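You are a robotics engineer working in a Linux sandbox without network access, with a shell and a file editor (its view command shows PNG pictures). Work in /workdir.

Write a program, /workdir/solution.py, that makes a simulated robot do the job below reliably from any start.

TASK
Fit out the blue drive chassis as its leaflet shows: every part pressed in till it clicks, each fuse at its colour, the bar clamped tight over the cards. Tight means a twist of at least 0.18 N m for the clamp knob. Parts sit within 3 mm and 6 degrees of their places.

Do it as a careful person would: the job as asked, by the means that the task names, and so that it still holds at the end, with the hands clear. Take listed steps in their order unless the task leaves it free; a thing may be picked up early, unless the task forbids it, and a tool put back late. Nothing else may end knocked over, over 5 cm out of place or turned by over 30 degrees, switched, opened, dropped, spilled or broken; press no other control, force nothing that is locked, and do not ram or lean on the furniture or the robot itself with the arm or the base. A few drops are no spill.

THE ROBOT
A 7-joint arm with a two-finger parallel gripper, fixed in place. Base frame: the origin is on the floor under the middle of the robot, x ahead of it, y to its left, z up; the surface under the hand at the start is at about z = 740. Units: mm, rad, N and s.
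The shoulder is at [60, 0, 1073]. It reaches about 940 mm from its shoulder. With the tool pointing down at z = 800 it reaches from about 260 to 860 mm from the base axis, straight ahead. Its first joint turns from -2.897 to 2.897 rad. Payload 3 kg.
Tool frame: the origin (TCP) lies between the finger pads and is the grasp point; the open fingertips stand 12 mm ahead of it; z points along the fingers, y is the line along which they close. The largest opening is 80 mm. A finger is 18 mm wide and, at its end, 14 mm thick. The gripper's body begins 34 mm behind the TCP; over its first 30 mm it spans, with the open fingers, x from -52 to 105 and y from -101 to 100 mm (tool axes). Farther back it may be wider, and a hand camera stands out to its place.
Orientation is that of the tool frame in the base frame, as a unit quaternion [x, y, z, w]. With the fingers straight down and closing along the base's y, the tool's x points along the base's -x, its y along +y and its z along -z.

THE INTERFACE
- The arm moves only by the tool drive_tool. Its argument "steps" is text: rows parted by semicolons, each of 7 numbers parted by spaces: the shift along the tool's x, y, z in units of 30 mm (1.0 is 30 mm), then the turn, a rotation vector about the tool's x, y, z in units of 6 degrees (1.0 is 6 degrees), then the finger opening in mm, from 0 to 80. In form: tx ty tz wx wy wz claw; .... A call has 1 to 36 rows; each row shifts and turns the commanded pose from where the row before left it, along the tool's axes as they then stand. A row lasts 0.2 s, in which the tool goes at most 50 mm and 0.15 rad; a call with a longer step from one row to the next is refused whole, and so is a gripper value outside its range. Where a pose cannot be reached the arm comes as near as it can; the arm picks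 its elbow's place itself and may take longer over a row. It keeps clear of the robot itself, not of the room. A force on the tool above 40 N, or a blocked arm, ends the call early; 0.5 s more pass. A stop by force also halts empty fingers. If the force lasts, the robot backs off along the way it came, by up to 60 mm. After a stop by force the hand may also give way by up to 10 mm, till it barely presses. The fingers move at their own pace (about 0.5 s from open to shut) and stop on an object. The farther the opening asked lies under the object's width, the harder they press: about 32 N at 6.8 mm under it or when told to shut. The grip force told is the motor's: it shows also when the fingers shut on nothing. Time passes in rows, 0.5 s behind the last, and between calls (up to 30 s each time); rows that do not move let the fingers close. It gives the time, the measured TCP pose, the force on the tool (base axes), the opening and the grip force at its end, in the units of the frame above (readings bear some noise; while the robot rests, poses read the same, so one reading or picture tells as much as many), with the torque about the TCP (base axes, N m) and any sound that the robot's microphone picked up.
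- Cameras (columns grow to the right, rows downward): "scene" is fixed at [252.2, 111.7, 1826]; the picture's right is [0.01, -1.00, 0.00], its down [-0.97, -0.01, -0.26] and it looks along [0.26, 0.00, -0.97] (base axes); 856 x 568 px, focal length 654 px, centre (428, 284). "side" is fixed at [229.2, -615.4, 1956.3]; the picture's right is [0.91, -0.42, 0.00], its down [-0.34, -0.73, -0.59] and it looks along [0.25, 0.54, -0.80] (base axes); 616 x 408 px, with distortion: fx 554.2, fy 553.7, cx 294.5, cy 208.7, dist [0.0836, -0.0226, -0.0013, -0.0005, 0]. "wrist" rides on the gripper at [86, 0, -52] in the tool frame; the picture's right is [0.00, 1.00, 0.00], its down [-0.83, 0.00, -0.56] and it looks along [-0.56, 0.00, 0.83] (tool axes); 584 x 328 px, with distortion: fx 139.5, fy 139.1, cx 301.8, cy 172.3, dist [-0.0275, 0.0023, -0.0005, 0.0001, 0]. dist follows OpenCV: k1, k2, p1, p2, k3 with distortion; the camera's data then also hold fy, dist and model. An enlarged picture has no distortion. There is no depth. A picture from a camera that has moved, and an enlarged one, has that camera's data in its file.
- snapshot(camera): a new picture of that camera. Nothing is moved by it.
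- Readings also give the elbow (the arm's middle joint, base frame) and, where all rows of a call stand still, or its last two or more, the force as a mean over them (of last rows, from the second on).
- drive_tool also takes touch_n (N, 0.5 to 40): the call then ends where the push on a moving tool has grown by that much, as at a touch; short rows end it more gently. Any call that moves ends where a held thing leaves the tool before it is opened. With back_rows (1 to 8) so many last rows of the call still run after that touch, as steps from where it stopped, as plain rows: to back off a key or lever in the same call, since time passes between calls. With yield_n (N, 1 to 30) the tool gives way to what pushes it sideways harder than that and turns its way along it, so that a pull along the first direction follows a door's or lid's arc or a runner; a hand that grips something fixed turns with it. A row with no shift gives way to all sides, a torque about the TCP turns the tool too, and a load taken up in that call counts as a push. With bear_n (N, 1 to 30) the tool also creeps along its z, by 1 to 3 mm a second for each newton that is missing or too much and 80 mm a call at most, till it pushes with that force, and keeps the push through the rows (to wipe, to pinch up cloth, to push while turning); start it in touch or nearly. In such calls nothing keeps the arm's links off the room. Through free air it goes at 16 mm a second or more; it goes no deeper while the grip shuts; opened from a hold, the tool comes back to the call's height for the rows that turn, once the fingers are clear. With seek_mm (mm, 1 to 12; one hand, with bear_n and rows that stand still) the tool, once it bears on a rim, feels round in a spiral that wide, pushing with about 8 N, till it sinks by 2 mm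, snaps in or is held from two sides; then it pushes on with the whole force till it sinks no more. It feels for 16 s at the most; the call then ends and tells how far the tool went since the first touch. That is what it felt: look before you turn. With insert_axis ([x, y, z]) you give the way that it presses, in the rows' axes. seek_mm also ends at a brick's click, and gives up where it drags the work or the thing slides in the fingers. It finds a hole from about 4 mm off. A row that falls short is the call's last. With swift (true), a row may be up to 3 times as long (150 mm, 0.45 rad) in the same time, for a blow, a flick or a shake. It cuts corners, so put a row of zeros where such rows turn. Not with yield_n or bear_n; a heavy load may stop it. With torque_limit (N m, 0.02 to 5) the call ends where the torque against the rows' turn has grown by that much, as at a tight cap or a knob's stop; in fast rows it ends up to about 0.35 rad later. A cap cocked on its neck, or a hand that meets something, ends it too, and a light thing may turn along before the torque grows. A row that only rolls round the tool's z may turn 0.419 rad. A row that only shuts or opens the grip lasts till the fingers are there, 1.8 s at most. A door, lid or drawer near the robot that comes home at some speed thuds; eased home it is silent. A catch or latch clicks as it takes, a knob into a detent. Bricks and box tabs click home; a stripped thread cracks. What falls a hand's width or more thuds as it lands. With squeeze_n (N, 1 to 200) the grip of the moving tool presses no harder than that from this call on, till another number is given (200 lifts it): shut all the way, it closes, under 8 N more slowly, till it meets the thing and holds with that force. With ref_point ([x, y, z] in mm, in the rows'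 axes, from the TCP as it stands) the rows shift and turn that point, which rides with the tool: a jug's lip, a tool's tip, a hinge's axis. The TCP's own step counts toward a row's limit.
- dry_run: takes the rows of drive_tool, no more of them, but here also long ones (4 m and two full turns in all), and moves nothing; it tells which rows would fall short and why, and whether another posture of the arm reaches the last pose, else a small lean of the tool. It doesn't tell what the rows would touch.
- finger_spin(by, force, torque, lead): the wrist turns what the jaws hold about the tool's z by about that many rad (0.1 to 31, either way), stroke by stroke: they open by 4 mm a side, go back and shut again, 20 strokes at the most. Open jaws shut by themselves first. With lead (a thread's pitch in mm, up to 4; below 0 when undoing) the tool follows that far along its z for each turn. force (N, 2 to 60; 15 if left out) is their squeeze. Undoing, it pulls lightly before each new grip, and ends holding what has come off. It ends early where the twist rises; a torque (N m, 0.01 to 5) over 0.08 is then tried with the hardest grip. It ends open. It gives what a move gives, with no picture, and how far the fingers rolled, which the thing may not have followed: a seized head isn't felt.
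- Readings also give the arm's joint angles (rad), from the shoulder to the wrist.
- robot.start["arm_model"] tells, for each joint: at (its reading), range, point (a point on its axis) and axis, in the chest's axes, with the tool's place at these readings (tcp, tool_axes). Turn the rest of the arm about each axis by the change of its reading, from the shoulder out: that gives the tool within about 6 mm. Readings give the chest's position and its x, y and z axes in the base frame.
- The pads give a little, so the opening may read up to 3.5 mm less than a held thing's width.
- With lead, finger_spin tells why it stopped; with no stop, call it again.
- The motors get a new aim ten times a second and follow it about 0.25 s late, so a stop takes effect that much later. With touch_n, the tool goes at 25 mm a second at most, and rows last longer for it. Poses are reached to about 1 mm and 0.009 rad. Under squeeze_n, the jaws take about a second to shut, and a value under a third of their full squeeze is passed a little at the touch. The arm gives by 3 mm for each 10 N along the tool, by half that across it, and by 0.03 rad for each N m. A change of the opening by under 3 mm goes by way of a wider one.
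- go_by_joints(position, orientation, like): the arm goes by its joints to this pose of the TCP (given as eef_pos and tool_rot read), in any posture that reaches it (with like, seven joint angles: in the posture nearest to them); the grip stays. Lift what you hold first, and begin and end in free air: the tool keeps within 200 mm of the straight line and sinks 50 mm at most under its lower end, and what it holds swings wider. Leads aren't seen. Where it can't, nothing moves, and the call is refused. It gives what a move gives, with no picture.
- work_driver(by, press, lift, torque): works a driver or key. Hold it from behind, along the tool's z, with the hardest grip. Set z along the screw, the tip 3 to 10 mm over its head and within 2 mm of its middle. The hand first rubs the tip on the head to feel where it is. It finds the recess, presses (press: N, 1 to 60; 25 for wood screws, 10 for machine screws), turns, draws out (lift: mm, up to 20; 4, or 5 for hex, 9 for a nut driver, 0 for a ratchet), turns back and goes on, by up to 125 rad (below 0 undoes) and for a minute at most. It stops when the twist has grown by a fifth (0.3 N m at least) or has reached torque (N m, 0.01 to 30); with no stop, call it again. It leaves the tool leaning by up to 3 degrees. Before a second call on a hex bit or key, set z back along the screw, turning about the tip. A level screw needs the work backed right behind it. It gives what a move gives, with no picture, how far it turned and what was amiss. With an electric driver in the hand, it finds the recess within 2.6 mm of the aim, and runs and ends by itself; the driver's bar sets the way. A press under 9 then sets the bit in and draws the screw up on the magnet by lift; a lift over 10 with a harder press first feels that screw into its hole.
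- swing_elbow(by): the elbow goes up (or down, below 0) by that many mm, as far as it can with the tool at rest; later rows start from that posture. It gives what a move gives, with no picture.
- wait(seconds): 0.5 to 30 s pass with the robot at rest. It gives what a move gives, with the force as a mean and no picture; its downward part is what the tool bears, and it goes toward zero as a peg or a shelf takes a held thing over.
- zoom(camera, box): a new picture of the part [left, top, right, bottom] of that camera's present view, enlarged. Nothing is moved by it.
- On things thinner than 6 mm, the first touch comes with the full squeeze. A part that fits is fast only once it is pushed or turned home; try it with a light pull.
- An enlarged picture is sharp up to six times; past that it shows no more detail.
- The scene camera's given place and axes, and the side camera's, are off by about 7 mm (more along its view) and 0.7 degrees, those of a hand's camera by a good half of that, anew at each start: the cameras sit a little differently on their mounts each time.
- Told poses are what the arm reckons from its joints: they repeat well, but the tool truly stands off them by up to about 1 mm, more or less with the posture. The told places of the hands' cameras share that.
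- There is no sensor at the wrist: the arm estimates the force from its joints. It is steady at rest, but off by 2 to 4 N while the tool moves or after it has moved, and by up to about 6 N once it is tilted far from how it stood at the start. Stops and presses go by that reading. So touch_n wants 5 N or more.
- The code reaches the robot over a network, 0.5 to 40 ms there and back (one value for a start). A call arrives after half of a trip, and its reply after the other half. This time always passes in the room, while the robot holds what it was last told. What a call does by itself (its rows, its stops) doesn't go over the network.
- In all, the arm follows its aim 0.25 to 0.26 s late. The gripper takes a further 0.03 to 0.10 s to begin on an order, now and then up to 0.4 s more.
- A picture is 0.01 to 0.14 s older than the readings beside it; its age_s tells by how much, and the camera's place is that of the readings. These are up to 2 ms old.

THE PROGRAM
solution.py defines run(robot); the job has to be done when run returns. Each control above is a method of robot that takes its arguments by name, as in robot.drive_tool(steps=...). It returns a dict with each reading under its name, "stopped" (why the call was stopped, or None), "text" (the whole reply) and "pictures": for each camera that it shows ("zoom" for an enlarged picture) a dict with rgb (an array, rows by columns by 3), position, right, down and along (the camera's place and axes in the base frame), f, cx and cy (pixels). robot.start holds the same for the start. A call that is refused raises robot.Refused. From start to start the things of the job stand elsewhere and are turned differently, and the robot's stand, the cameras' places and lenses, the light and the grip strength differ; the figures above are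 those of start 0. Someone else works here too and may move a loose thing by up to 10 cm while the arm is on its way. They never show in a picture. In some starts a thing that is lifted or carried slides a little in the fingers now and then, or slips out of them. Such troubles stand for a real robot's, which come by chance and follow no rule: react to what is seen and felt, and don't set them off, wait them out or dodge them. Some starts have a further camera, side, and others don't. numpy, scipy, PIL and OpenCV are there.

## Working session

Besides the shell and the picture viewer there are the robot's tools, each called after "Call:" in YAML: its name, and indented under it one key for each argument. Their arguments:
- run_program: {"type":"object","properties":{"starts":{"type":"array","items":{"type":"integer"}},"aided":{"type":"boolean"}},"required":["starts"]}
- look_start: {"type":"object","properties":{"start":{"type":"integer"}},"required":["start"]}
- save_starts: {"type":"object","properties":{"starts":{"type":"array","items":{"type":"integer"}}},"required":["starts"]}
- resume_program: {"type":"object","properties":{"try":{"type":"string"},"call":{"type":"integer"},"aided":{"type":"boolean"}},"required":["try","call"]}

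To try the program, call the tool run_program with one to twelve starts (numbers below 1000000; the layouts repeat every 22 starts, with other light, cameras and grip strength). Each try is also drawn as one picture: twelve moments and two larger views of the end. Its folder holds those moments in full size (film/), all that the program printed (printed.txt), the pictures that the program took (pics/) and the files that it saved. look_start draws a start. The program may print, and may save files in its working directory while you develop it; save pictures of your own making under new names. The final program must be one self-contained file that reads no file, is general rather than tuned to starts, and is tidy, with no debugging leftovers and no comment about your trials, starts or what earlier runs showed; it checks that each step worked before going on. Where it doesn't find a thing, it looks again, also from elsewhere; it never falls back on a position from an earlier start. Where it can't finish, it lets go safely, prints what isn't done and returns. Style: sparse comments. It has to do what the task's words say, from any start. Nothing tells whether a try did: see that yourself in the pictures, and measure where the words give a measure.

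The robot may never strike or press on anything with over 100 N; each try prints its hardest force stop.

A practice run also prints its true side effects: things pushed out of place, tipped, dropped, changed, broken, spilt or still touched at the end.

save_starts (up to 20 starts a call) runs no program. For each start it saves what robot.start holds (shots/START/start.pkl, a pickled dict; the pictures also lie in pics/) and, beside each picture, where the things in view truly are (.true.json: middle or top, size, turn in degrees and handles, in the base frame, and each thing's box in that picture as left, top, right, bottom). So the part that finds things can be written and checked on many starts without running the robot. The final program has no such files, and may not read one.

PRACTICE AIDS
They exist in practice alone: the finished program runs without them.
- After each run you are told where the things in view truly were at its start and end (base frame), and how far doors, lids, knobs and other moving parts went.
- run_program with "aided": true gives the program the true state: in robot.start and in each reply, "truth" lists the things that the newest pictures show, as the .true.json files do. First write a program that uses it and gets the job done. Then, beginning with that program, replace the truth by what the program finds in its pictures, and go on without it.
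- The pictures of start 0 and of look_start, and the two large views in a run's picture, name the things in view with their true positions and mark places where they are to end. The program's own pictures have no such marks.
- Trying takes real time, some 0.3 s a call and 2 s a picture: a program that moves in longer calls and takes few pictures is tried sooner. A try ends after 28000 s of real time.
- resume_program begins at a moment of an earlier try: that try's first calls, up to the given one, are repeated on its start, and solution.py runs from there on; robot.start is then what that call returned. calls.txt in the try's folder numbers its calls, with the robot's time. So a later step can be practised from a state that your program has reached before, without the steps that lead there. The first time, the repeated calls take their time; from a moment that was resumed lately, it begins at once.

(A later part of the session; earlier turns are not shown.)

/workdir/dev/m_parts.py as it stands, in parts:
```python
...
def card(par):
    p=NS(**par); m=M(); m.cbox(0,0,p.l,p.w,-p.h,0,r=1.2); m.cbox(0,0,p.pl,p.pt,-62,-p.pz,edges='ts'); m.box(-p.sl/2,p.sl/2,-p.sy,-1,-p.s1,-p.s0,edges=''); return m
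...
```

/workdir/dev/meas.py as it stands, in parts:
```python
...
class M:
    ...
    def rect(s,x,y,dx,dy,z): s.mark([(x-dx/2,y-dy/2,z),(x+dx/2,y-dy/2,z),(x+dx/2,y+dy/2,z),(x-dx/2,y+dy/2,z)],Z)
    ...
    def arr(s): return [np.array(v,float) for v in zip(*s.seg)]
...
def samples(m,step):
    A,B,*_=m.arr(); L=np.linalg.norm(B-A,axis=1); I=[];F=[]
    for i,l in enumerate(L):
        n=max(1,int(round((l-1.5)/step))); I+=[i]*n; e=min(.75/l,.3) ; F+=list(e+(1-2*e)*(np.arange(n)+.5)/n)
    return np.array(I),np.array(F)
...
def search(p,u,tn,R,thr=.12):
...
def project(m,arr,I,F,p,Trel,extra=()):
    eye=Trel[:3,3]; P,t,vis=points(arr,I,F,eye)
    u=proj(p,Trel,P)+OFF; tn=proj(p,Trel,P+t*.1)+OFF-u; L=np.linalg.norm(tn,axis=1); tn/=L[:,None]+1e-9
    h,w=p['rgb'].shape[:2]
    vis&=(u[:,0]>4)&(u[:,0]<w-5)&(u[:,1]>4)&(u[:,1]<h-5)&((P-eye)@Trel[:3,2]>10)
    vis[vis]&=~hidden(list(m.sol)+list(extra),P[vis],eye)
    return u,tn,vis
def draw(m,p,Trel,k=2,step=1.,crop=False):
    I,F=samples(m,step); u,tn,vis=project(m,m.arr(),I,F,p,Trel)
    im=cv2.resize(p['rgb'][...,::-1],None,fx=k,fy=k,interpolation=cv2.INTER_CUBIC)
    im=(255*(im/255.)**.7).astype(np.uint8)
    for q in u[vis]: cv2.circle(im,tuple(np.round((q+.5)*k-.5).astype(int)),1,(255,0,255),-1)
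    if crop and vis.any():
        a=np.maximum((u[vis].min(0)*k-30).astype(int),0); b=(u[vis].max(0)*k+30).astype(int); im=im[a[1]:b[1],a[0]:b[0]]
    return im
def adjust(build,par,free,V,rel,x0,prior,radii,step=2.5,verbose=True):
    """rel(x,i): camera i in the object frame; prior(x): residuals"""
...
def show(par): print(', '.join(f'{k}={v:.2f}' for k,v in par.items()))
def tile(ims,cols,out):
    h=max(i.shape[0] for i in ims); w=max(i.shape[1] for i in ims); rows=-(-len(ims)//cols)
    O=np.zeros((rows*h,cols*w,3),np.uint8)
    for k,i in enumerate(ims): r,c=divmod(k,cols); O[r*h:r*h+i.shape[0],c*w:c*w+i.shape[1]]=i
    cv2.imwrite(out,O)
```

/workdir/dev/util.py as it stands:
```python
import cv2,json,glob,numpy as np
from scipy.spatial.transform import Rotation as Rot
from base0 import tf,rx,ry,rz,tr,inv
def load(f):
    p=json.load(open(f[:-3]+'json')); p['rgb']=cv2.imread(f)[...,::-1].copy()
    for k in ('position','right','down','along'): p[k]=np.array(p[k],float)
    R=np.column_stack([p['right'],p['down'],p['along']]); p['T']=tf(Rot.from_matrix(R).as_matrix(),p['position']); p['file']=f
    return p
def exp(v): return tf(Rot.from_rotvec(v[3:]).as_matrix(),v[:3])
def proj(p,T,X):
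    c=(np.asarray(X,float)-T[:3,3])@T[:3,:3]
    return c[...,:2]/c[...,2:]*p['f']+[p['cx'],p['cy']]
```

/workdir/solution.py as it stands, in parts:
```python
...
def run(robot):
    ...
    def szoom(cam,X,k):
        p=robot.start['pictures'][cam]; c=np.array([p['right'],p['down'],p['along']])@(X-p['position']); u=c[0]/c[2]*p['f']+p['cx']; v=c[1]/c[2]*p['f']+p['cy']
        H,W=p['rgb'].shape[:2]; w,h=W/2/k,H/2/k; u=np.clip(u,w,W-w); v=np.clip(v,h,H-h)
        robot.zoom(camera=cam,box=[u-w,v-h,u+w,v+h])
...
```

View /workdir/pics/a.png

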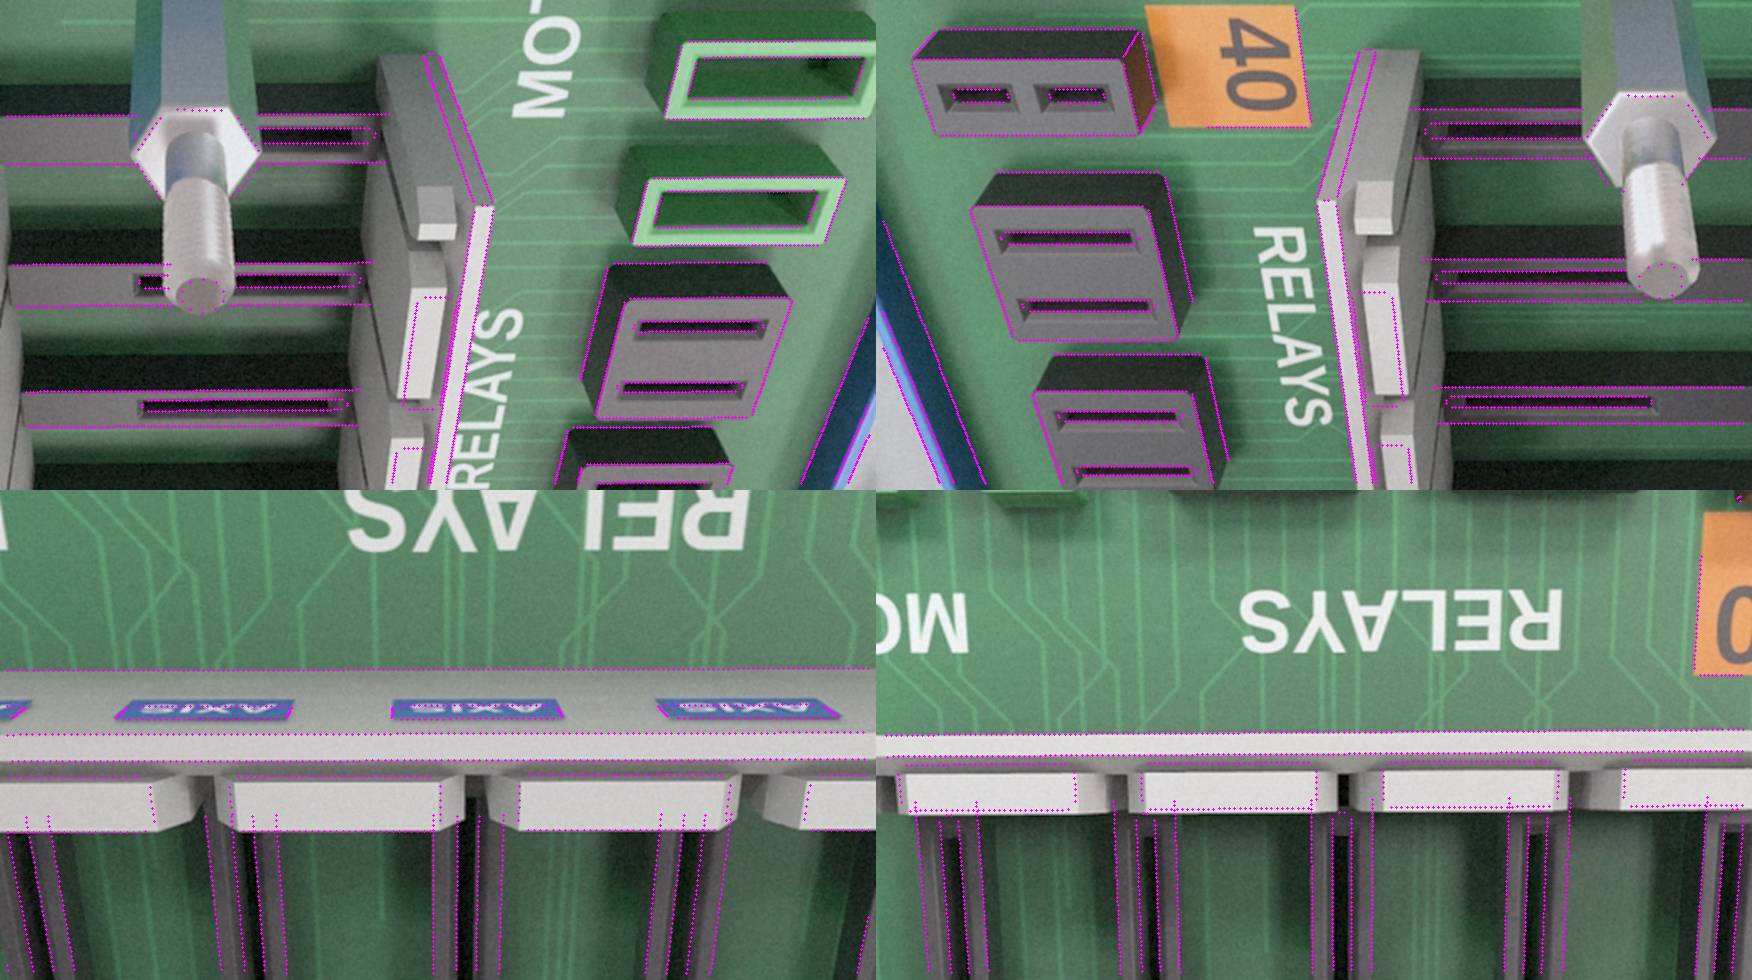

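```bash
cd /workdir/dev && cat > m_rib.py <<'EOF'
from meas import *
import pickle
from types import SimpleNamespace as NS
np.set_printoptions(precision=2,suppress=True,linewidth=150)
par0,R,V=pickle.load(open('ch3.pkl','rb'))
def build(par):
    p=NS(**par); m=M()
    for x0,x1,z in ((p.f0,p.f1,p.fz),(p.b0,p.b1,p.bz)):
        for i in range(4):
            y=(i-1.5)*32; m.rect((x0+x1)/2,y,x1-x0,32-2*p.gc,z)
    return m
ids=list(range(49,57))+[0,7,14,21,28,35,42]
W=[V[i] for i in ids]; RR=[R[i] for i in ids]
def score(par):
    m=build(par); I,F=samples(m,2); s=np.zeros(2)
    for p,T in zip(W,RR):
        u,tn,vis=project(m,m.arr(),I,F,p,T)
        if vis.sum()<5: continue
        q,n,ok=search(p,u[vis],tn[vis],4,.2); e=ok*np.exp(-((q-u[vis])**2).sum(1)/3); b=I[vis]>=16
        s+=[e[~b].sum(),e[b].sum()]
    return s
res=[]
for z in np.arange(60,74,1.):
    for a in np.arange(-3,3.1,.75):
        par=dict(f0=2.5+a,f1=7.8+a,b0=74.8-a,b1=80-a,fz=z,bz=z,gc=4.4); res.append((*score(par),z,a))
res=np.array(res); print(res[np.argsort(-res[:,0])[:3]],res[np.argsort(-res[:,1])[:3]])
_,_,z,a=res[res[:,0].argmax()]; _,_,z2,a2=res[res[:,1].argmax()]
par=dict(f0=2.5+a,f1=7.8+a,b0=74.8-a2,b1=80-a2,fz=z,bz=z2,gc=4.4)
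par,x=adjust(build,par,list(par),W,lambda x,i:RR[i],np.zeros(1),lambda x:x,[1,1,.7,.5],step=1,verbose=False); show(par)
tile([draw(build(par),V[i],R[i],k=1.2,step=.7) for i in (49,50,53,54)],2,'../pics/a.png')
EOF
time python3 m_rib.py
```

```text
[[720.89 629.94  60.     0.  ]
 [706.   815.72  60.     0.75]
 [637.25 524.2   61.     0.  ]] [[706.   815.72  60.     0.75]
 [542.48 661.39  61.     0.75]
 [337.83 638.06  61.     1.5 ]]
f0=2.88, f1=8.32, b0=74.83, b1=80.16, fz=58.94, bz=58.79, gc=4.46
real	0m2.418s
user	0m2.370s
sys	0m0.172s
```

View /workdir/pics/a.png

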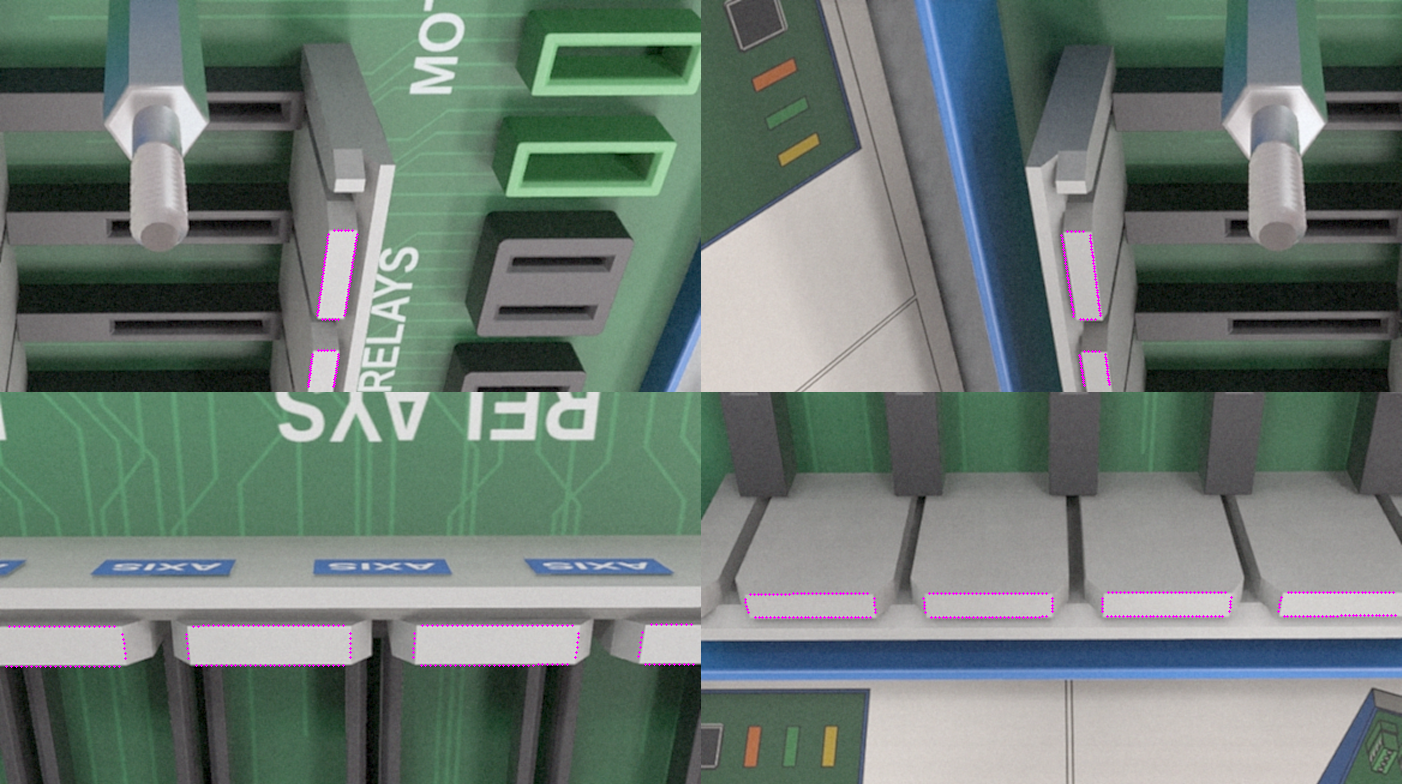

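```bash
cd /workdir
mkdir -p src && cat > src/10_geometry.py <<'EOF'
"""Fits out the drive chassis: cards, fuses, relays, terminal blocks, bar and knobs.

Lengths are in mm. Poses are 4x4 matrices in the chassis frame (origin on the table under
its middle, x to its back, y to its left). A part's origin is the middle of its top face.
"""
from dataclasses import dataclass
from functools import cached_property, lru_cache
from itertools import product

import cv2
import numpy as np
from scipy import ndimage
from scipy.spatial.transform import Rotation
import pickle, time, traceback  #dbg

X, Y, Z = np.eye(3)
inv = np.linalg.inv
norm = np.linalg.norm
np.set_printoptions(precision=2, suppress=True, linewidth=170)  #dbg


class Trouble(Exception):
    """A step did not work out."""


# ---------------------------------------------------------------- geometry

def pose(R, p):
    R = np.asarray(R, float)
    T = np.zeros(R.shape[:-2] + (4, 4))
    T[..., :3, :3], T[..., :3, 3], T[..., 3, 3] = R, p, 1
    return T


def shift(x=0., y=0., z=0.):
    return pose(np.eye(3), (x, y, z))


def twist(v):
    v = np.asarray(v, float)
    return pose(Rotation.from_rotvec(v[..., 3:]).as_matrix(), v[..., :3])


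def untwist(T):
    return np.r_[T[:3, 3], Rotation.from_matrix(T[:3, :3]).as_rotvec()]


def turn(axis, degrees):
    return twist(np.r_[0, 0, 0, axis * np.radians(degrees)])


def apply(T, points):
    points = np.asarray(points, float)
    moved = points @ np.swapaxes(T[..., :3, :3], -1, -2)
    return moved + (T[..., :3, 3] if points.ndim == 1 else T[..., None, :3, 3])


def unit(v):
    return v / (norm(v, axis=-1, keepdims=True) + 1e-12)


def swing(a, b):
    """The shortest rotation vector from direction a to direction b."""
    axis = np.cross(a, b)
    return unit(axis) * np.arctan2(norm(axis), a @ b)


def spin(rotvec):
    return twist(np.r_[0, 0, 0, rotvec])


def heading(v):
    return np.degrees(np.arctan2(v[1], v[0]))


def lean(T):
    return np.degrees(np.arccos(np.clip(T[..., 2, 2], -1, 1)))


def ring(x, y, radius, count, phase=0.):
    angles = phase + np.arange(count) * 2 * np.pi / count
    return np.column_stack([x + radius * np.cos(angles), y + radius * np.sin(angles)])


def oblong(x, y, dx, dy):
    return np.array([(-1, -1), (1, -1), (1, 1), (-1, 1)]) * (dx / 2, dy / 2) + (x, y)


DOWN = turn(Y, 180)


@dataclass
class Solid:
    """A convex prism: normals @ p <= offsets. The corners are two rings, low then high."""
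    normals: np.ndarray
    offsets: np.ndarray
    corners: np.ndarray

    def placed(self, T):
        normals = self.normals @ T[:3, :3].T
        return Solid(normals, self.offsets + normals @ T[:3, 3], apply(T, self.corners))

    def outside(self, points):
        return (points @ self.normals.T - self.offsets).max(-1)

    def skin(self, step):
        """Points all over the surface, edges included."""
        low, high = np.split(self.corners, 2)
        n = len(low)
        quads = [(low[i], low[i - 1], high[i], high[i - 1]) for i in range(n)]
        quads += [(r[i], r[i + 1], r[-i - 1], r[-i - 2]) for r in (low, high) for i in range((n - 1) // 2)]
        points = []
        for a, b, c, d in quads:
            s = np.linspace(0, 1, int(max(norm(b - a), norm(d - c)) / step) + 2)[:, None, None]
            t = np.linspace(0, 1, int(max(norm(c - a), norm(d - b)) / step) + 2)[None, :, None]
            points.append(((a + s * (b - a)) * (1 - t) + (c + s * (d - c)) * t).reshape(-1, 3))
        return np.unique(np.concatenate(points).round(1), axis=0)


def first_hit(solids, eye, rays, shrink=0.):
    """For each ray, the multiple of its length at which it first enters a solid."""
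    reach = np.full(len(rays), np.inf)
    directions = unit(rays)
    for solid in solids:
        middle = solid.corners.mean(0)
        radius, distance = norm(solid.corners - middle, axis=1).max(), norm(middle - eye)
        bound = np.sqrt(distance ** 2 - radius ** 2) if distance > radius else -np.inf
        near = np.flatnonzero(directions @ (middle - eye) >= bound)
        if len(near):
            rate = solid.normals @ rays[near].T + 1e-12
            t = (solid.offsets - shrink - solid.normals @ eye)[:, None] / rate
            enter, leave = np.where(rate < 0, t, 0).max(0), np.where(rate > 0, t, np.inf).min(0)
            reach[near] = np.minimum(reach[near], np.where(enter < leave, enter, np.inf))
    return reach


class Shape:
    """Convex solids together with the edges and marks that a camera sees of them."""

    def __init__(self, step=1.5):
        self.solids, self.lines, self.step = [], [], step

    def prism(self, outline, low, high, axis=2, edges="top side bottom", bevel=0., solid=True):
        outline = np.array(outline, float)
        order = np.argsort([(axis + 1) % 3, (axis + 2) % 3, axis])

        def lift(flat, level):
            return np.column_stack([flat, np.full(len(flat), level)])[:, order]

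        out = unit((np.roll(outline, -1, 0) - outline)[:, ::-1] * (1, -1))
        out *= np.sign(((outline - outline.mean(0)) * out).sum(1))[:, None]
        sides, up = lift(out, 0), np.eye(3)[axis]
        lower, upper = lift(outline, low), lift(outline, high)
        if solid:
            offsets = np.r_[(sides * lower).sum(1), high, -low]
            self.solids.append(Solid(np.vstack([sides, up, -up]), offsets, np.vstack([lower, upper])))
        for i, side in enumerate(sides):
            j = (i + 1) % len(sides)
            choice = {"top": (upper[i], upper[j], side, up, bevel),
                      "bottom": (lower[i], lower[j], side, -up, bevel),
                      "side": (lower[i], upper[i], sides[i - 1], side, bevel),
                      "foot": (lower[i], lower[j], side, side, 0)}
            self.lines += [choice[name] for name in edges.split()]

    def box(self, x, y, dx, dy, low, high, **options):
        self.prism(oblong(x, y, dx, dy), low, high, **options)

    def mark(self, points, normal, closed=True):
        points = np.array(points, float)
        for i in range(0 if closed else 1, len(points)):
            self.lines.append((points[i - 1], points[i], normal, normal, 0))

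    def print_on_top(self, outline, level):
        self.mark([(x, y, level) for x, y in outline], Z)

    def placed(self, T):
        return [solid.placed(T) for solid in self.solids]

    @cached_property
    def corners(self):
        return np.concatenate([solid.corners for solid in self.solids])

    @cached_property
    def samples(self):
        rows = []
        for a, b, first, second, bevel in self.lines:
            length = norm(b - a)
            count, spare = max(1, round((length - 1.5) / self.step)), min(.75 / length, .3)
            for t in spare + (1 - 2 * spare) * (np.arange(count) + .5) / count:
                rows.append((a + t * (b - a), (b - a) / length, first, second, [bevel]))
        return [np.array(column, float) for column in zip(*rows)]

    def edges_from(self, eye):
        """Points on the edges that face the eye, and their directions."""
        points, along, first, second, bevel = self.samples
        sight = unit(eye - points)
        a, b = (first * sight).sum(1), (second * sight).sum(1)
        ridge = first + second
        rim = unit(np.cross(along, sight))
        rim *= np.sign((rim * ridge).sum(1))[:, None]
        bulge = np.where((a * b < 0)[:, None], rim, unit(ridge))
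        points = points + bevel * (bulge - 2 * ridge / (ridge ** 2).sum(1)[:, None])
        facing = np.maximum(a, b) > .08
        return points[facing], along[facing]


EOF
cat > src/20_models.py <<'EOF'
# ---------------------------------------------------------------- the kit and the hand

ROW_X, CAGE_X, SOCKET_TOP, BOARD_TOP, GUIDE_TOP = -56.5, 41.5, 23., 12.4, 57.3
CARD_YS, FUSE_YS, RELAY_YS = (64, 32, 0, -32, -64), (125, 98, 71), (33, -12)
BLOCK_YS, POST_YS, POST_TOP, STUD_TOP = (-48, -75, -102, -129), (112.2, -112.2), 100.5, 121.4
TRAY_TOP, RACK_TOP, RACK_PITCH = 17.5, 26., 29.
TRAY_SLOTS = [(-71.3, y) for y in (-46, 0, 46)]


def chassis_shape():
    s = Shape(3.)
    s.box(-96.9, 0, 2.75, 299.1, 0, 22, edges="top side")
    s.box(96.9, 0, 2.75, 299.1, 0, 50, edges="top side")
    s.box(0, 0, 196.6, 299.1, 0, BOARD_TOP, edges="")
    s.print_on_top(oblong(0, 0, 191.1, 293.6), BOARD_TOP)
    for side in (-1, 1):
        low, high = sorted((side * 149.55, side * 146.8))
        s.prism([(0, -98.3), (0, 98.3), (50, 98.3), (22, -98.3)], low, high, axis=1, edges="")
        for y in (low, high):
            s.mark([(-98.3, y, 22), (98.3, y, 50)], Z, False)
        s.box(57, side * 157, 26, 16, 0, 9, edges="")
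        s.box(CAGE_X + side * 42.2, 0, 2.8, 149.2, BOARD_TOP, GUIDE_TOP, edges="top side foot")
        s.box(CAGE_X + side * 37, 0, 7.4, 149.2, BOARD_TOP, GUIDE_TOP - .5, edges="")
        for y in (-48, -16, 16, 48):
            s.print_on_top(oblong(CAGE_X + side * 35.9, y, 5.4, 23.1), GUIDE_TOP)
    for y in POST_YS:
        s.prism(ring(CAGE_X, y, 6.3, 6), BOARD_TOP, POST_TOP, edges="top")
        s.prism(ring(CAGE_X, y, 3, 8), POST_TOP, STUD_TOP, edges="")
    for y in CARD_YS:
        s.box(CAGE_X, y, 66, 9.9, BOARD_TOP, SOCKET_TOP, edges="top")
        s.mark([(-2.1, y + dy, z) for dy, z in oblong(0, 44.5, 19.8, 8.4)], -X)
    for y in FUSE_YS:
        s.box(ROW_X, y, 34.8, 15, BOARD_TOP, SOCKET_TOP, edges="top side foot", bevel=.5)
        s.mark([(x, y + dy, BOARD_TOP) for x, dy in oblong(-17.3, 0, 10, 24.3)], Z, False)
        for dx in (-8, 8):
            s.print_on_top(oblong(ROW_X + dx, y, 10.2, 3.8), SOCKET_TOP - .3)
    for y in RELAY_YS:
        s.box(ROW_X, y, 31.8, 31.8, BOARD_TOP, SOCKET_TOP, edges="top foot", bevel=.5)
        for dy in (-8, 8):
            s.print_on_top(oblong(ROW_X, y + dy, 26.1, 3.8), SOCKET_TOP - .3)
    for y in BLOCK_YS:
        s.box(ROW_X, y, 35.1, 15.1, BOARD_TOP, SOCKET_TOP + .2, edges="top", bevel=.3)
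        s.print_on_top(oblong(ROW_X, y, 29.4, 9.5), SOCKET_TOP)
    return s


def tray_shape():
    s = Shape(3.)
    s.box(0, 0, 198, 150, 0, TRAY_TOP, edges="top", bevel=.5)
    holes = [oblong(x, y, 26.4, 3.15) for x, y in TRAY_SLOTS]
    holes += [oblong(3, y, 28.4, 8.25) for y in (-57, -19, 19, 57)]
    holes += [oblong(78, y, 22.3, 19) for y in (-35, 35)]
    for hole in holes:
        s.print_on_top(hole, TRAY_TOP)
    return s


def rack_shape():
    s = Shape(3.)
    s.box(0, 0, 92, 156, 0, RACK_TOP, edges="top", bevel=.5)
    for k in range(-2, 3):
        s.print_on_top(oblong(0, k * RACK_PITCH, 78, 3), RACK_TOP)
    return s


def add_blade(shape, x, y, width, top, tip):
    a, b = x - width / 2, x + width / 2
    outline = [(top, a), (top, b), (tip + 2.2, b), (tip, b - 1.5), (tip, a + 1.5), (tip + 2.2, a)]
    shape.prism(outline, y - .75, y + .75, axis=1, edges="top bottom")


def fuse_shape():
    s = Shape()
    s.box(0, 0, 28.8, 8.9, -21.5, 0, bevel=.7)
    for x in (-8, 8):
        add_blade(s, x, 0, 8.3, -21.5, -31.5)
    return s


def relay_shape():
    s = Shape()
    s.box(0, 0, 27.8, 27.8, -26, 0, bevel=1.2)
    for x, y in product((-7.2, 7.2), (-8, 8)):
        add_blade(s, x, y, 6.7, -26, -35.5)
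    return s


def block_shape():
    s = Shape()
    s.box(0, 0, 30.9, 13, -18.8, 0, bevel=.8)
    s.box(0, 0, 27, 7.1, -28, -18.8, edges="side bottom")
    for x in (-11.4, -3.8, 3.8, 11.4):
        s.print_on_top(ring(x, 0, 2.7, 8), .2)
        for side in (-1, 1):
            s.mark([(u, side * 6.5, z) for u, z in oblong(x, -8.9, 4.5, 6.2)], side * Y)
    return s


def knob_shape():
    s = Shape()
    s.prism(ring(0, 0, 14.5, 10), -12, 0, edges="top bottom")
    s.prism(ring(0, 0, 8, 10), -17, -12, edges="")
    s.print_on_top(ring(0, 0, 3.3, 12), 0)
    return s


def bar_shape():
    s = Shape(3.)
    s.box(0, 0, 248, 20, -8, 0, edges="top bottom")
    for x in POST_YS:
        s.print_on_top(ring(x, 0, 3.8, 16), 0)
    return s


def card_shape(heat_sink):
    s = Shape()
    s.box(0, 0, 40, 11.8, -18.3, 0, bevel=1.2)
    s.box(0, 0, 76, 2.1, -76, -16)
    s.box(-11.3, 0, 36.5, 2.1, -84, -76, edges="bottom")
    if heat_sink:
        s.box(0, -6, 28, 10, -50, -24, edges="top")
    return s


@lru_cache(None)
def finger_shape(opening):
    s = Shape()
    for side in (-1, 1):
        profile = [(0, 12), (14, 12), (14, -4), (26, -24), (26, -34), (0, -34)]
        for part in (profile[:3] + [(0, -4)], [(0, -4)] + profile[2:]):
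            s.prism([(side * (opening / 2 + y), z) for y, z in part], -9, 9, axis=0, edges="")
    return s


def palm_shape():
    s = Shape()
    s.prism([(-34, -20), (-34, 20), (-60, 30), (-100, 30), (-100, -30), (-60, -30)], -101, 101, axis=1)
    s.box(-42, 0, 24, 60, -100, -45)
    s.prism([(-45, 97), (-66, 111), (-82, 90), (-60, 74)], -24, 24, axis=1)
    s.box(58, 0, 60, 48, -90, -64)
    s.prism(ring(0, 0, 48, 12), -290, -100)
    return s


CHASSIS, TRAY, RACK, PALM = chassis_shape(), tray_shape(), rack_shape(), palm_shape()


EOF
cat > src/30_vision.py <<'EOF'
# ---------------------------------------------------------------- pictures

class Picture:
    """One picture, with its camera's pose (x right, y down, z along the view)."""

    def __init__(self, data):
        self.rgb = np.ascontiguousarray(data["rgb"])
        self.size = np.array(self.rgb.shape[1::-1])
        self.f = data["f"]
        self.centre = np.array([data["cx"], data["cy"]]) - .5
        self.bend = data["dist"][:2] if data.get("dist") is not None else (0, 0)
        axes = np.column_stack([data["right"], data["down"], data["along"]])
        self.told = pose(Rotation.from_matrix(axes).as_matrix(), data["position"])
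        self.T = self.told
        self.hand = []

    @property
    def eye(self):
        return self.T[:3, 3]

    def pixels(self, local):
        flat = local[..., :2] / np.maximum(local[..., 2:], 1e-3)
        if self.bend[0]:
            r2 = np.minimum((flat ** 2).sum(-1, keepdims=True), 9)
            flat = flat * (1 + self.bend[0] * r2 + self.bend[1] * r2 ** 2)
        return flat * self.f + self.centre

    def project(self, points):
        return self.pixels((points - self.eye) @ self.T[:3, :3])

    def inside(self, pixels, border=0):
        return ((pixels >= border) & (pixels <= self.size - 1 - border)).all(-1)

    def scale(self, point):
        """Pixels per mm at the point."""
        return self.f / max((point - self.eye) @ self.T[:3, 2], 1.)

    def shows(self, point, radius):
        return self.inside(self.project(point), radius * self.scale(point))

    def read(self, image, points):
        return sample(image, self.project(points))

    @cached_property
    def smooth(self):
        return cv2.GaussianBlur(np.sqrt(self.rgb.astype(np.float32) + 8), (0, 0), .9)

    def edge_profiles(self, pixels, normals, reach):
        """Edge strength across each expected edge, in half pixels from -reach to reach."""
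        steps = np.arange(-reach - 1, reach + 1.01, .5)
        line = pixels[:, None] + normals[:, None] * steps[:, None]
        along = normals[:, None, ::-1] * (1, -1)
        tone = sum(sample(self.smooth, line + k * along) for k in (-3, -1.5, 0, 1.5, 3)) / 5
        return steps[1:-1], norm(tone[:, 2:] - tone[:, :-2], axis=2)

    def nearest_edges(self, pixels, normals, reach):
        steps, strength = self.edge_profiles(pixels, normals, reach)
        inner = strength[:, 1:-1]
        peaks = (inner >= strength[:, 2:]) & (inner > strength[:, :-2])
        merit = np.sqrt(inner) * peaks * np.exp(-.5 * (steps[1:-1] / (.7 * reach)) ** 2)
        i, j = np.arange(len(pixels)), merit.argmax(1) + 1
        a, b, c = strength[i, j - 1], strength[i, j], strength[i, j + 1]
        found = merit.max(1) > 0
        offset = steps[j] + found * .25 * (a - c) / np.minimum(a - 2 * b + c, -1e-6)
        return offset, b * found


def sample(image, pixels):
    pixels = np.asarray(pixels, np.float32)
    table = pixels.reshape(-1, pixels.shape[-2], 2)
    values = cv2.remap(image, table, None, cv2.INTER_LINEAR, borderMode=cv2.BORDER_REPLICATE)
    return values.reshape(pixels.shape[:-1] + image.shape[2:])


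def grid(x0, x1, y0, y1, step, level=0.):
    xs, ys = np.meshgrid(np.arange(x0, x1, step), np.arange(y0, y1, step), indexing="ij")
    return np.stack([xs, ys, np.full(xs.shape, level)], -1).astype(np.float32)


def visible_edges(shape, T, picture, others=()):
    """The shape's edge points in view, with their pixels and their normals in the picture."""
    camera = inv(T) @ picture.T
    eye = camera[:3, 3]
    points, along = shape.edges_from(eye)
    local = (points - eye) @ camera[:3, :3]
    keep = np.flatnonzero(picture.inside(picture.pixels(local), 4) & (local[:, 2] > 10))
    keep = keep[first_hit(shape.solids, eye, points[keep] - eye, .5) > 1]
    keep = keep[first_hit([*others, *picture.hand], picture.eye, apply(T, points[keep]) - picture.eye) > 1]
    pixels = picture.pixels(local[keep])
    tangent = unit(picture.pixels(local[keep] + .1 * along[keep] @ camera[:3, :3]) - pixels)
    return points[keep], pixels, tangent[:, ::-1] * (-1, 1)


def edge_equations(shape, T, picture, reach, others=()):
    """How far each edge lies off, and how that changes with the shape's and the camera's pose."""
    points, pixels, normals = visible_edges(shape, T, picture, others)
    if len(points) < 3:
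        return np.zeros(0), np.zeros((0, 12))
    camera = inv(T) @ picture.T
    local = (points - camera[:3, 3]) @ camera[:3, :3]
    span = reach * picture.f / np.median(local[:, 2])
    offset, strength = picture.nearest_edges(pixels, normals, max(2, round(span)))
    slope = np.column_stack([normals, -(normals * local[:, :2]).sum(1) / local[:, 2]])
    slope *= picture.f / local[:, 2:]
    own = slope @ camera[:3, :3].T
    rates = np.hstack([own, np.cross(points, own), -slope, -np.cross(local, slope)])
    found, noise = strength > .12, max(.5, span / 4)
    return offset[found] / noise, rates[found] / noise


def robust_step(offsets, rates, drift, spread):
    """The change that fits the edges best, given how far from the prior the pose already is."""
    step, prior = np.zeros(len(drift)), 1 / np.asarray(spread) ** 2
    for _ in range(8):
        weight = .1 / (1 + (offsets - rates @ step) ** 2) ** 1.5
        normal = rates.T @ (rates * weight[:, None]) + np.diag(prior)
        step = np.linalg.solve(normal, rates.T @ (weight * offsets) - prior * drift)
    return step


def fit(shape, T, pictures, spread, reaches=(2.5, 1.5, 1, .7), others=()):
    """Refines a pose on the edges in the pictures; spread is its doubt in mm and rad, in its own axes."""
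    first = T
    for reach in reaches:
        offsets, rates = map(np.concatenate, zip(*(edge_equations(shape, T, p, reach, others) for p in pictures)))
        T = T @ twist(robust_step(offsets, rates[:, :6], untwist(inv(first) @ T), spread))
    return T


def support(shape, T, pictures, others=()):
    """For each edge point in view, how well (0 to 1) the pictures bear it out."""
    marks = [np.zeros(0)]
    for picture in pictures:
        points, pixels, normals = visible_edges(shape, T, picture, others)
        if len(points) > 2:
            slack = max(.8, .4 * picture.scale(apply(T, points.mean(0))))
            offset, strength = picture.nearest_edges(pixels, normals, round(2.5 * slack))
            marks.append(np.exp(-.5 * (offset / slack) ** 2) * np.clip(strength / .2 - .4, 0, 1))
    return np.concatenate(marks)


def slide_onto(shape, T, picture, reach, others=()):
    """Shifts a pose on the level, by up to reach, to where its edges fit best."""
    points, pixels, normals = visible_edges(shape, T, picture, others)
    if len(points) < 3:
        return T
    points = apply(T, points)
    scale = picture.scale(points.mean(0))
    steps, strength = picture.edge_profiles(pixels, normals, round(1.5 * reach * scale))
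    strength = ndimage.gaussian_filter1d(np.minimum(strength, .8), max(.7 * scale, 1), axis=1)
    rates = np.array([((picture.project(points + axis) - pixels) * normals).sum(1) for axis in (X, Y)])
    moves = grid(-reach, reach + .1, -reach, reach + .1, max(.5, reach / 15)).reshape(-1, 3)
    index = np.clip(((moves[:, :2] @ rates - steps[0]) * 2).round().astype(int), 0, len(steps) - 1)
    return shift(*moves[strength[np.arange(len(points)), index].sum(1).argmax()]) @ T


def best_match(features, template, points, yaws):
    """Slides a template, turned to each yaw, over features that were read at a grid of points."""
    best, step = (-np.inf, None), points[1, 0, 0] - points[0, 0, 0]
    for yaw in yaws:
        patch = template(yaw, step).astype(np.float32)
        half = len(patch) // 2
        padded = cv2.copyMakeBorder(features, half, half, half, half, cv2.BORDER_CONSTANT)
        _, score, _, (j, i) = cv2.minMaxLoc(cv2.matchTemplate(padded, patch, cv2.TM_CCORR))
        if score > best[0]:
            best = (score, shift(*points[i, j]) @ turn(Z, yaw))
    return best


def chassis_template(yaw, step):
    half = step * int(190 / step)
    x, y, _ = np.moveaxis(grid(-half, half + .1, -half, half + .1, step) @ turn(Z, yaw)[:3, :3], -1, 0)
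    rim = np.maximum(abs(x) - 98, abs(y) - 150)
    labels = (abs(x + 22) < 10) & (abs(y - 98) < 40)
    fittings = (abs(x - CAGE_X) < 45) & (abs(y) < 78) | (abs(x - ROW_X) < 17) | labels
    green = 1. * ((rim < -8) & ~fittings) - ((rim > 4) & (rim < 25))
    blue = 1.5 * (abs(rim) < 8) - .3 * (rim < -15)
    return np.dstack([green, blue, 6. * labels]) * step ** 2


def spot_chassis(picture, points, yaws):
    """The chassis by its colours: a blue rim round a green board with warm labels."""
    colours = picture.read(picture.rgb, points) * picture.inside(picture.project(points))[..., None]
    r, g, b = np.moveaxis(colours.astype(np.float32), -1, 0)
    total = r + g + b + 30
    features = [8 * (g - np.maximum(r, b)) / total, 8 * (b - np.maximum(r, g)) / total, 4 * (r - b) / total - .5]
    return best_match(np.clip(np.dstack(features), 0, 1), chassis_template, points, yaws)


def calibrate(pictures, frame, lens):
    """Fits the chassis frame and the hand camera's mounting error to views of the chassis."""
    first = frame
    spread = np.r_[30, 30, 10, .002, .002, .1, 4, 4, 5, .008, .008, .008]
    for reach in (2.5, 2, 1.5, 1, .7, .7):
        for picture in pictures:
            picture.T = inv(frame) @ picture.told @ lens
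        equations = [edge_equations(CHASSIS, np.eye(4), picture, reach) for picture in pictures]
        offsets, rates = map(np.concatenate, zip(*equations))
        drift = np.r_[untwist(inv(first) @ frame), untwist(lens)]
        drift[3:5] = swing(frame[2, :3], Z)[:2]
        step = robust_step(offsets, rates, drift, spread)
        frame, lens = frame @ twist(step[:6]), lens @ twist(step[6:])
    return frame, lens


EOF
```

```text
(no output)
```

```bash
cd /workdir && cat > src/50_arm.py <<'EOF'
# ---------------------------------------------------------------- the arm

class Linkage:
    """The arm's joints, to foresee what it can reach and where its links will be."""

    def __init__(self, start):
        model = start["arm_model"]
        chest = pose(np.transpose(start["chest axes"]), start["chest position"])
        self.rest = np.array(model["at"])
        self.low, self.high = np.transpose(model["range"])
        self.points = apply(chest, model["point"])
        self.axes = unit(np.array(model["axis"]) @ chest[:3, :3].T)
        self.tool = chest @ pose(Rotation.from_matrix(np.transpose(model["tool_axes"])).as_matrix(), model["tcp"])

    def forward(self, joints):
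        turns = Rotation.from_rotvec(self.axes * (joints - self.rest)[:, None]).as_matrix()
        links = pose(turns, self.points - np.einsum("nij,nj->ni", turns, self.points))
        for i in range(1, 7):
            links[i] = links[i - 1] @ links[i]
        points = np.einsum("nij,nj->ni", links[:, :3, :3], self.points) + links[:, :3, 3]
        return links[6] @ self.tool, points, np.einsum("nij,nj->ni", links[:, :3, :3], self.axes)

    def solve(self, target, joints=None, rounds=12):
        """Joint angles for a pose in the base frame, or None."""
        if joints is None:
            azimuth = np.arctan2(target[1, 3], target[0, 3])
            roll = azimuth - np.radians(bearing(target)[1])
            roll = (roll + 1.25 * np.pi) % (2 * np.pi) - 1.25 * np.pi
            joints, rounds = np.array([azimuth, .5, 0, 1.7, 0, .9, roll]), 30
        for _ in range(rounds):
            tool, points, axes = self.forward(joints)
            error = np.r_[(target - tool)[:3, 3] / 300, untwist(target @ inv(tool))[3:]]
            if norm(error) < .002:
                return joints
            rates = np.vstack([np.cross(axes, tool[:3, 3] - points).T / 300, axes.T])
            back = rates.T @ inv(rates @ rates.T + 1e-3 * np.eye(6))
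            wish = np.array([0, 0, -.3 * joints[2], 0, 0, 0, 0])
            step = back @ error + min(1, 20 * norm(error)) * (wish - back @ rates @ wish)
            joints = joints + step * min(1, .4 / abs(step).max())
            joints = np.clip(joints, self.low + (.08, .08, .08, .42, .08, .1, .1), self.high - .1)
        return None

    def balls(self, joints):
        """Centres and radii of spheres round the wrist and the forearm."""
        _, points, axes = self.forward(joints)
        places = [(0, 0, 62), (90, 0, 60), (85, 90, 52), (70, 170, 55), (0, 260, 68)]
        return [(points[5] + side * axes[5] - back * axes[4], radius) for side, back, radius in places]


def bearing(T):
    """A tool pose as its swing away from straight down and its yaw in degrees."""
    tilt = swing(-Z, T[:3, 2])
    return tilt, heading(-(spin(-tilt) @ T)[:3, 0])


def between(A, B, mm=42., degrees=7.5, long_way=False):
    """Poses from A (left out) to B, a row apart at the most."""
    (tilt_a, yaw_a), (tilt_b, yaw_b) = bearing(A), bearing(B)
    yaw = (yaw_b - yaw_a + 180) % 360 - 180
    yaw -= 360 * np.sign(yaw) * long_way
    way = (B - A)[:3, 3]
    count = int(max(norm(way) / mm, (abs(yaw) + np.degrees(norm(tilt_b - tilt_a))) / degrees)) + 1
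    return [shift(*(A[:3, 3] + t * way)) @ spin(tilt_a + t * (tilt_b - tilt_a)) @ turn(Z, yaw_a + t * yaw) @ DOWN
            for t in np.arange(1, count + 1) / count]


class Arm:
    """Drives the robot in the chassis frame and keeps track of the commanded pose."""

    def __init__(self, robot):
        self.robot, self.reading = robot, robot.start
        self.linkage = Linkage(robot.start)
        self.camera = Picture(robot.start["pictures"]["wrist"])
        self.frame, self.lens = np.eye(4), np.eye(4)
        self.aim = self.tool
        self.mount = inv(self.tool) @ self.camera.told
        self.opening = self.width
        self.snapped = False

    @property
    def tool(self):
        rotation = Rotation.from_quat(self.reading["tool_rot"]).as_matrix()
        return inv(self.frame) @ pose(rotation, self.reading["eef_pos"])

    @property
    def width(self):
        return self.reading["gripper_width"]

    @property
    def joints(self):
        return np.array(self.reading["joint angles"])

    def set_frame(self, frame):
        self.aim = inv(frame) @ self.frame @ self.aim
        self.frame = frame

    def take(self, reply):
        self.reading = reply
        self.snapped |= any(sound in reply["text"] for sound in ("snap", "click"))
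        extra = [l for l in reply["text"].split("\n") if not l.startswith(("time_s", "eef_pos", "tool_rot", "ft_", "mean force", "gripper_", "joint", "elbow", "chest"))]  #dbg
        LOG.append(f"{reply['time_s']} {self.tool[:3, 3]} tilt {np.degrees(bearing(self.tool)[0][:2])} yaw {bearing(self.tool)[1]:.1f} err {(self.tool - self.aim)[:3, 3]} F {reply['ft_force']} w {self.width} {reply['gripper_force']} q {reply['joint angles']} {' '.join(extra)}")  #dbg
        if extra: print("   !", reply["time_s"], self.tool[:3, 3], " ".join(extra)[:200])  #dbg
        return reply["stopped"]

    def drive(self, path, **options):
        """Goes through the poses, one row each, and tells why it stopped early, if it did."""
        for first in range(0, len(path), 36):
            start, rows = self.aim, []
            for target in path[first:first + 36]:
                step = untwist(inv(self.aim) @ target)
                rows.append([*step[:3] / 30, *np.degrees(step[3:]) / 6, self.opening])
                self.aim = target
            steps = ";".join(" ".join(f"{value:.5f}" for value in row) for row in rows)
            try:
                stopped = self.take(self.robot.drive_tool(steps=steps, **options))
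            except self.robot.Refused as refusal:
                self.aim = start
                raise Trouble(f"a move was refused ({refusal})")
            if stopped:
                way = unit((self.aim - start)[:3, 3])
                on_line = shift(*way * (way @ (self.tool - self.aim)[:3, 3])) @ self.aim
                self.aim = on_line if "row's line" in stopped else self.tool
                return stopped
        return None

    def move(self, target, mm=42., **options):
        return self.drive(between(self.aim, target, mm), **options)

    def grip(self, opening, **options):
        self.opening = float(np.clip(opening, 0, 80))
        return self.drive([self.aim] * 2, **options)

    def settle(self, target, tip=(0, 0, 0), within=.3, degrees=.5):
        """Brings a point of the tool exactly to its place, against the joints' friction."""
        for _ in range(7):
            miss = apply(target, tip) - apply(self.tool, tip)
            twisted = untwist(inv(self.tool) @ target)[3:]
            straight = np.degrees(norm(twisted)) < degrees
            if norm(miss * (1, 1, .5)) < within and straight:
                return
            turned = self.aim if straight else self.aim @ shift(*tip) @ spin(.6 * twisted) @ inv(shift(*tip))
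            if self.move(shift(*.6 * miss * min(1, 5 / norm(miss))) @ turned):
                return

    def photograph(self, point, zoom):
        """An enlarged picture of the hand camera, round a point."""
        self.camera.T = self.tool @ self.mount @ self.lens
        half = self.camera.size / 2 / zoom
        middle = np.clip(self.camera.project(np.asarray(point, float)), half, self.camera.size - half)
        box = [round(float(value), 1) for value in (*middle - half, *middle + half)]
        picture = Picture(self.robot.zoom(camera="wrist", box=box)["pictures"]["zoom"])
        picture.T = inv(self.frame) @ picture.told @ self.lens
        picture.tool = picture.T @ inv(self.mount @ self.lens)
        picture.hand = finger_shape(round(self.width)).placed(picture.tool) + PALM.placed(picture.tool)[:1]
        picture.number = len(SHOTS); SHOTS.append((picture.told, picture.T, picture.tool, self.width))  #dbg
        return picture


LOG, SHOTS = [], []  #dbg
EOF
cat > src/45_ground.py <<'EOF'
# ---------------------------------------------------------------- free room

class Ground:
    """A height map of what stands on the table, one cell to the mm, with widened copies."""
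    CORNER, SIZE = np.array([-520, -720]), (960, 1360)
    MARGINS = (0, 1, 2, 3, 5, 8, 12)

    def __init__(self, solids, clutter=None):
        self.height = np.zeros(self.SIZE, np.float32) if clutter is None else clutter.copy()
        for solid in solids:
            self.raise_to(solid)

    def raise_to(self, solid):
        low = np.maximum(np.floor(solid.corners.min(0)[:2] - self.CORNER), 0).astype(int)
        high = np.minimum(np.ceil(solid.corners.max(0)[:2] - self.CORNER) + 1, self.SIZE).astype(int)
        if (high <= low).any():
            return
        x, y = np.ogrid[low[0]:high[0], low[1]:high[1]]
        top, bottom = np.inf, -np.inf
        for (nx, ny, nz), offset in zip(solid.normals, solid.offsets):
            level = (offset + .01 - nx * (x + self.CORNER[0]) - ny * (y + self.CORNER[1])) / (nz or 1e-9)
            top, bottom = (np.minimum(top, level), bottom) if nz >= 0 else (top, np.maximum(bottom, level))
        window = self.height[low[0]:high[0], low[1]:high[1]]
        np.maximum(window, np.where(top >= bottom, top, 0), out=window, casting="unsafe")

    @cached_property
    def widened(self):
        maps, current = {0: self.height}, self.height
        for radius in range(1, self.MARGINS[-1] + 1):
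            form = cv2.MORPH_RECT if radius % 5 in (2, 4) else cv2.MORPH_CROSS
            current = cv2.dilate(current, cv2.getStructuringElement(form, (3, 3)))
            if radius in self.MARGINS:
                maps[radius] = current
        return maps

    def cells(self, points):
        index = np.clip((points[..., :2] - self.CORNER + .5).astype(int), 0, np.subtract(self.SIZE, 1))
        return index[..., 0] * self.SIZE[1] + index[..., 1]

    def under(self, points, margin=0):
        return (self.widened[margin] if margin else self.height).take(self.cells(points))

    def room(self, points, headroom):
        """For each set of points, the widest margin that it keeps; -1 where it touches."""
        cells, levels = self.cells(points), points[..., 2]
        room, clear = np.full(len(points), -1), np.arange(len(points))
        for margin in self.MARGINS:
            gaps = levels[clear] - self.widened[margin].take(cells[clear])
            clear = clear[gaps.min(-1) >= headroom(margin)]
            room[clear] = margin
        return room

    def finger_room(self, tools, opening):
        return self.room(apply(tools, finger_skin(round(opening))), lambda margin: .6)

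    def palm_room(self, tools):
        return self.room(apply(tools, PALM_SKIN), lambda margin: margin)

    def hand_room(self, tools, opening, load=None):
        points = np.vstack([PALM_SKIN, finger_skin(round(opening))] + ([] if load is None else [load]))
        return self.room(apply(tools, points), lambda margin: margin)

    def misses_ball(self, centre, radius):
        points = grid(-radius, radius, -radius, radius, 8).reshape(-1, 3) + centre
        spare = radius ** 2 - ((points - centre) ** 2).sum(1)
        return (self.under(points, 5) < centre[2] - np.sqrt(np.maximum(spare, 0)))[spare > 0].all()

    def in_sight(self, eye, point, spare):
        """The share of a small disc round the point that the eye can see."""
        spots = point + np.column_stack([ring(0, 0, spare, 6), np.zeros(6)])
        points = spots[:, None] + (eye - spots)[:, None] * np.linspace(0, 1, 120)[:, None]
        return (self.under(points) <= points[..., 2] + 2).all(1).mean()


@lru_cache(None)
def finger_skin(opening):
    solids = finger_shape(opening).solids
    return np.concatenate([solid.skin(step) for solid, step in zip(solids, (4.5, 9) * 2)])


PALM_SKIN = np.concatenate([solid.skin(16) for solid in PALM.solids])
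PALM_SKIN = PALM_SKIN[(np.array([solid.outside(PALM_SKIN) for solid in PALM.solids]) > -1).all(0)]


EOF
cat > build.sh <<'EOF'
#!/bin/bash
cd /workdir
if [ "$1" = dev ]; then cat src/[0-9]*.py $2 > solution.py; else cat src/[0-9]*.py | grep -v '#dbg$' > solution.py; fi
cat src/[0-9]*.py > dev/sol.py
python3 -c "import solution" && wc -l solution.py
EOF
chmod +x build.sh && ./build.sh dev && cd dev && python3 - <<'EOF'
from sol import *
print(len(PALM_SKIN),len(finger_skin(20)),len(CHASSIS.samples[0]))
s=pickle.load(open('../shots/0/start.pkl','rb')); L=Linkage(s)
print(L.forward(np.array(s['joint angles']))[0])
for r in (800,840,850,860,870,880):
    t=time.time(); print(r,L.solve(shift(r,0,800)@DOWN),time.time()-t)
t=time.time(); g=Ground(CHASSIS.solids); print(time.time()-t); g.widened; print(time.time()-t)
t=time.time();print(g.palm_room(np.array([shift(-56,0,z)@DOWN for z in range(0,300)]))[::10],time.time()-t)
EOF
```

```text
801 solution.py
892 416 2832
[[  -1.     -0.      0.    339.94]
 [  -0.      1.      0.    329.97]
 [  -0.      0.     -1.   1131.56]
 [   0.      0.      0.      1.  ]]
800 [-0.    0.95 -0.    1.32  0.    0.87 -0.  ] 0.0009808540344238281
840 [-0.    1.12 -0.    1.    0.    1.02 -0.  ] 0.0007607936859130859
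850 [-0.    1.19 -0.    0.87  0.    1.08 -0.  ] 0.0008473396301269531
860 [-0.    1.28 -0.    0.71  0.    1.16 -0.  ] 0.0008285045623779297
870 None 0.004583597183227539
880 None 0.004510402679443359
0.008853912353515625
0.037287235260009766
[-1 -1  5 12 12 12 12 12 12 12 12 12 12 12 12 12 12 12 12 12 12 12 12 12 12 12 12 12 12 12] 0.020888805389404297
```

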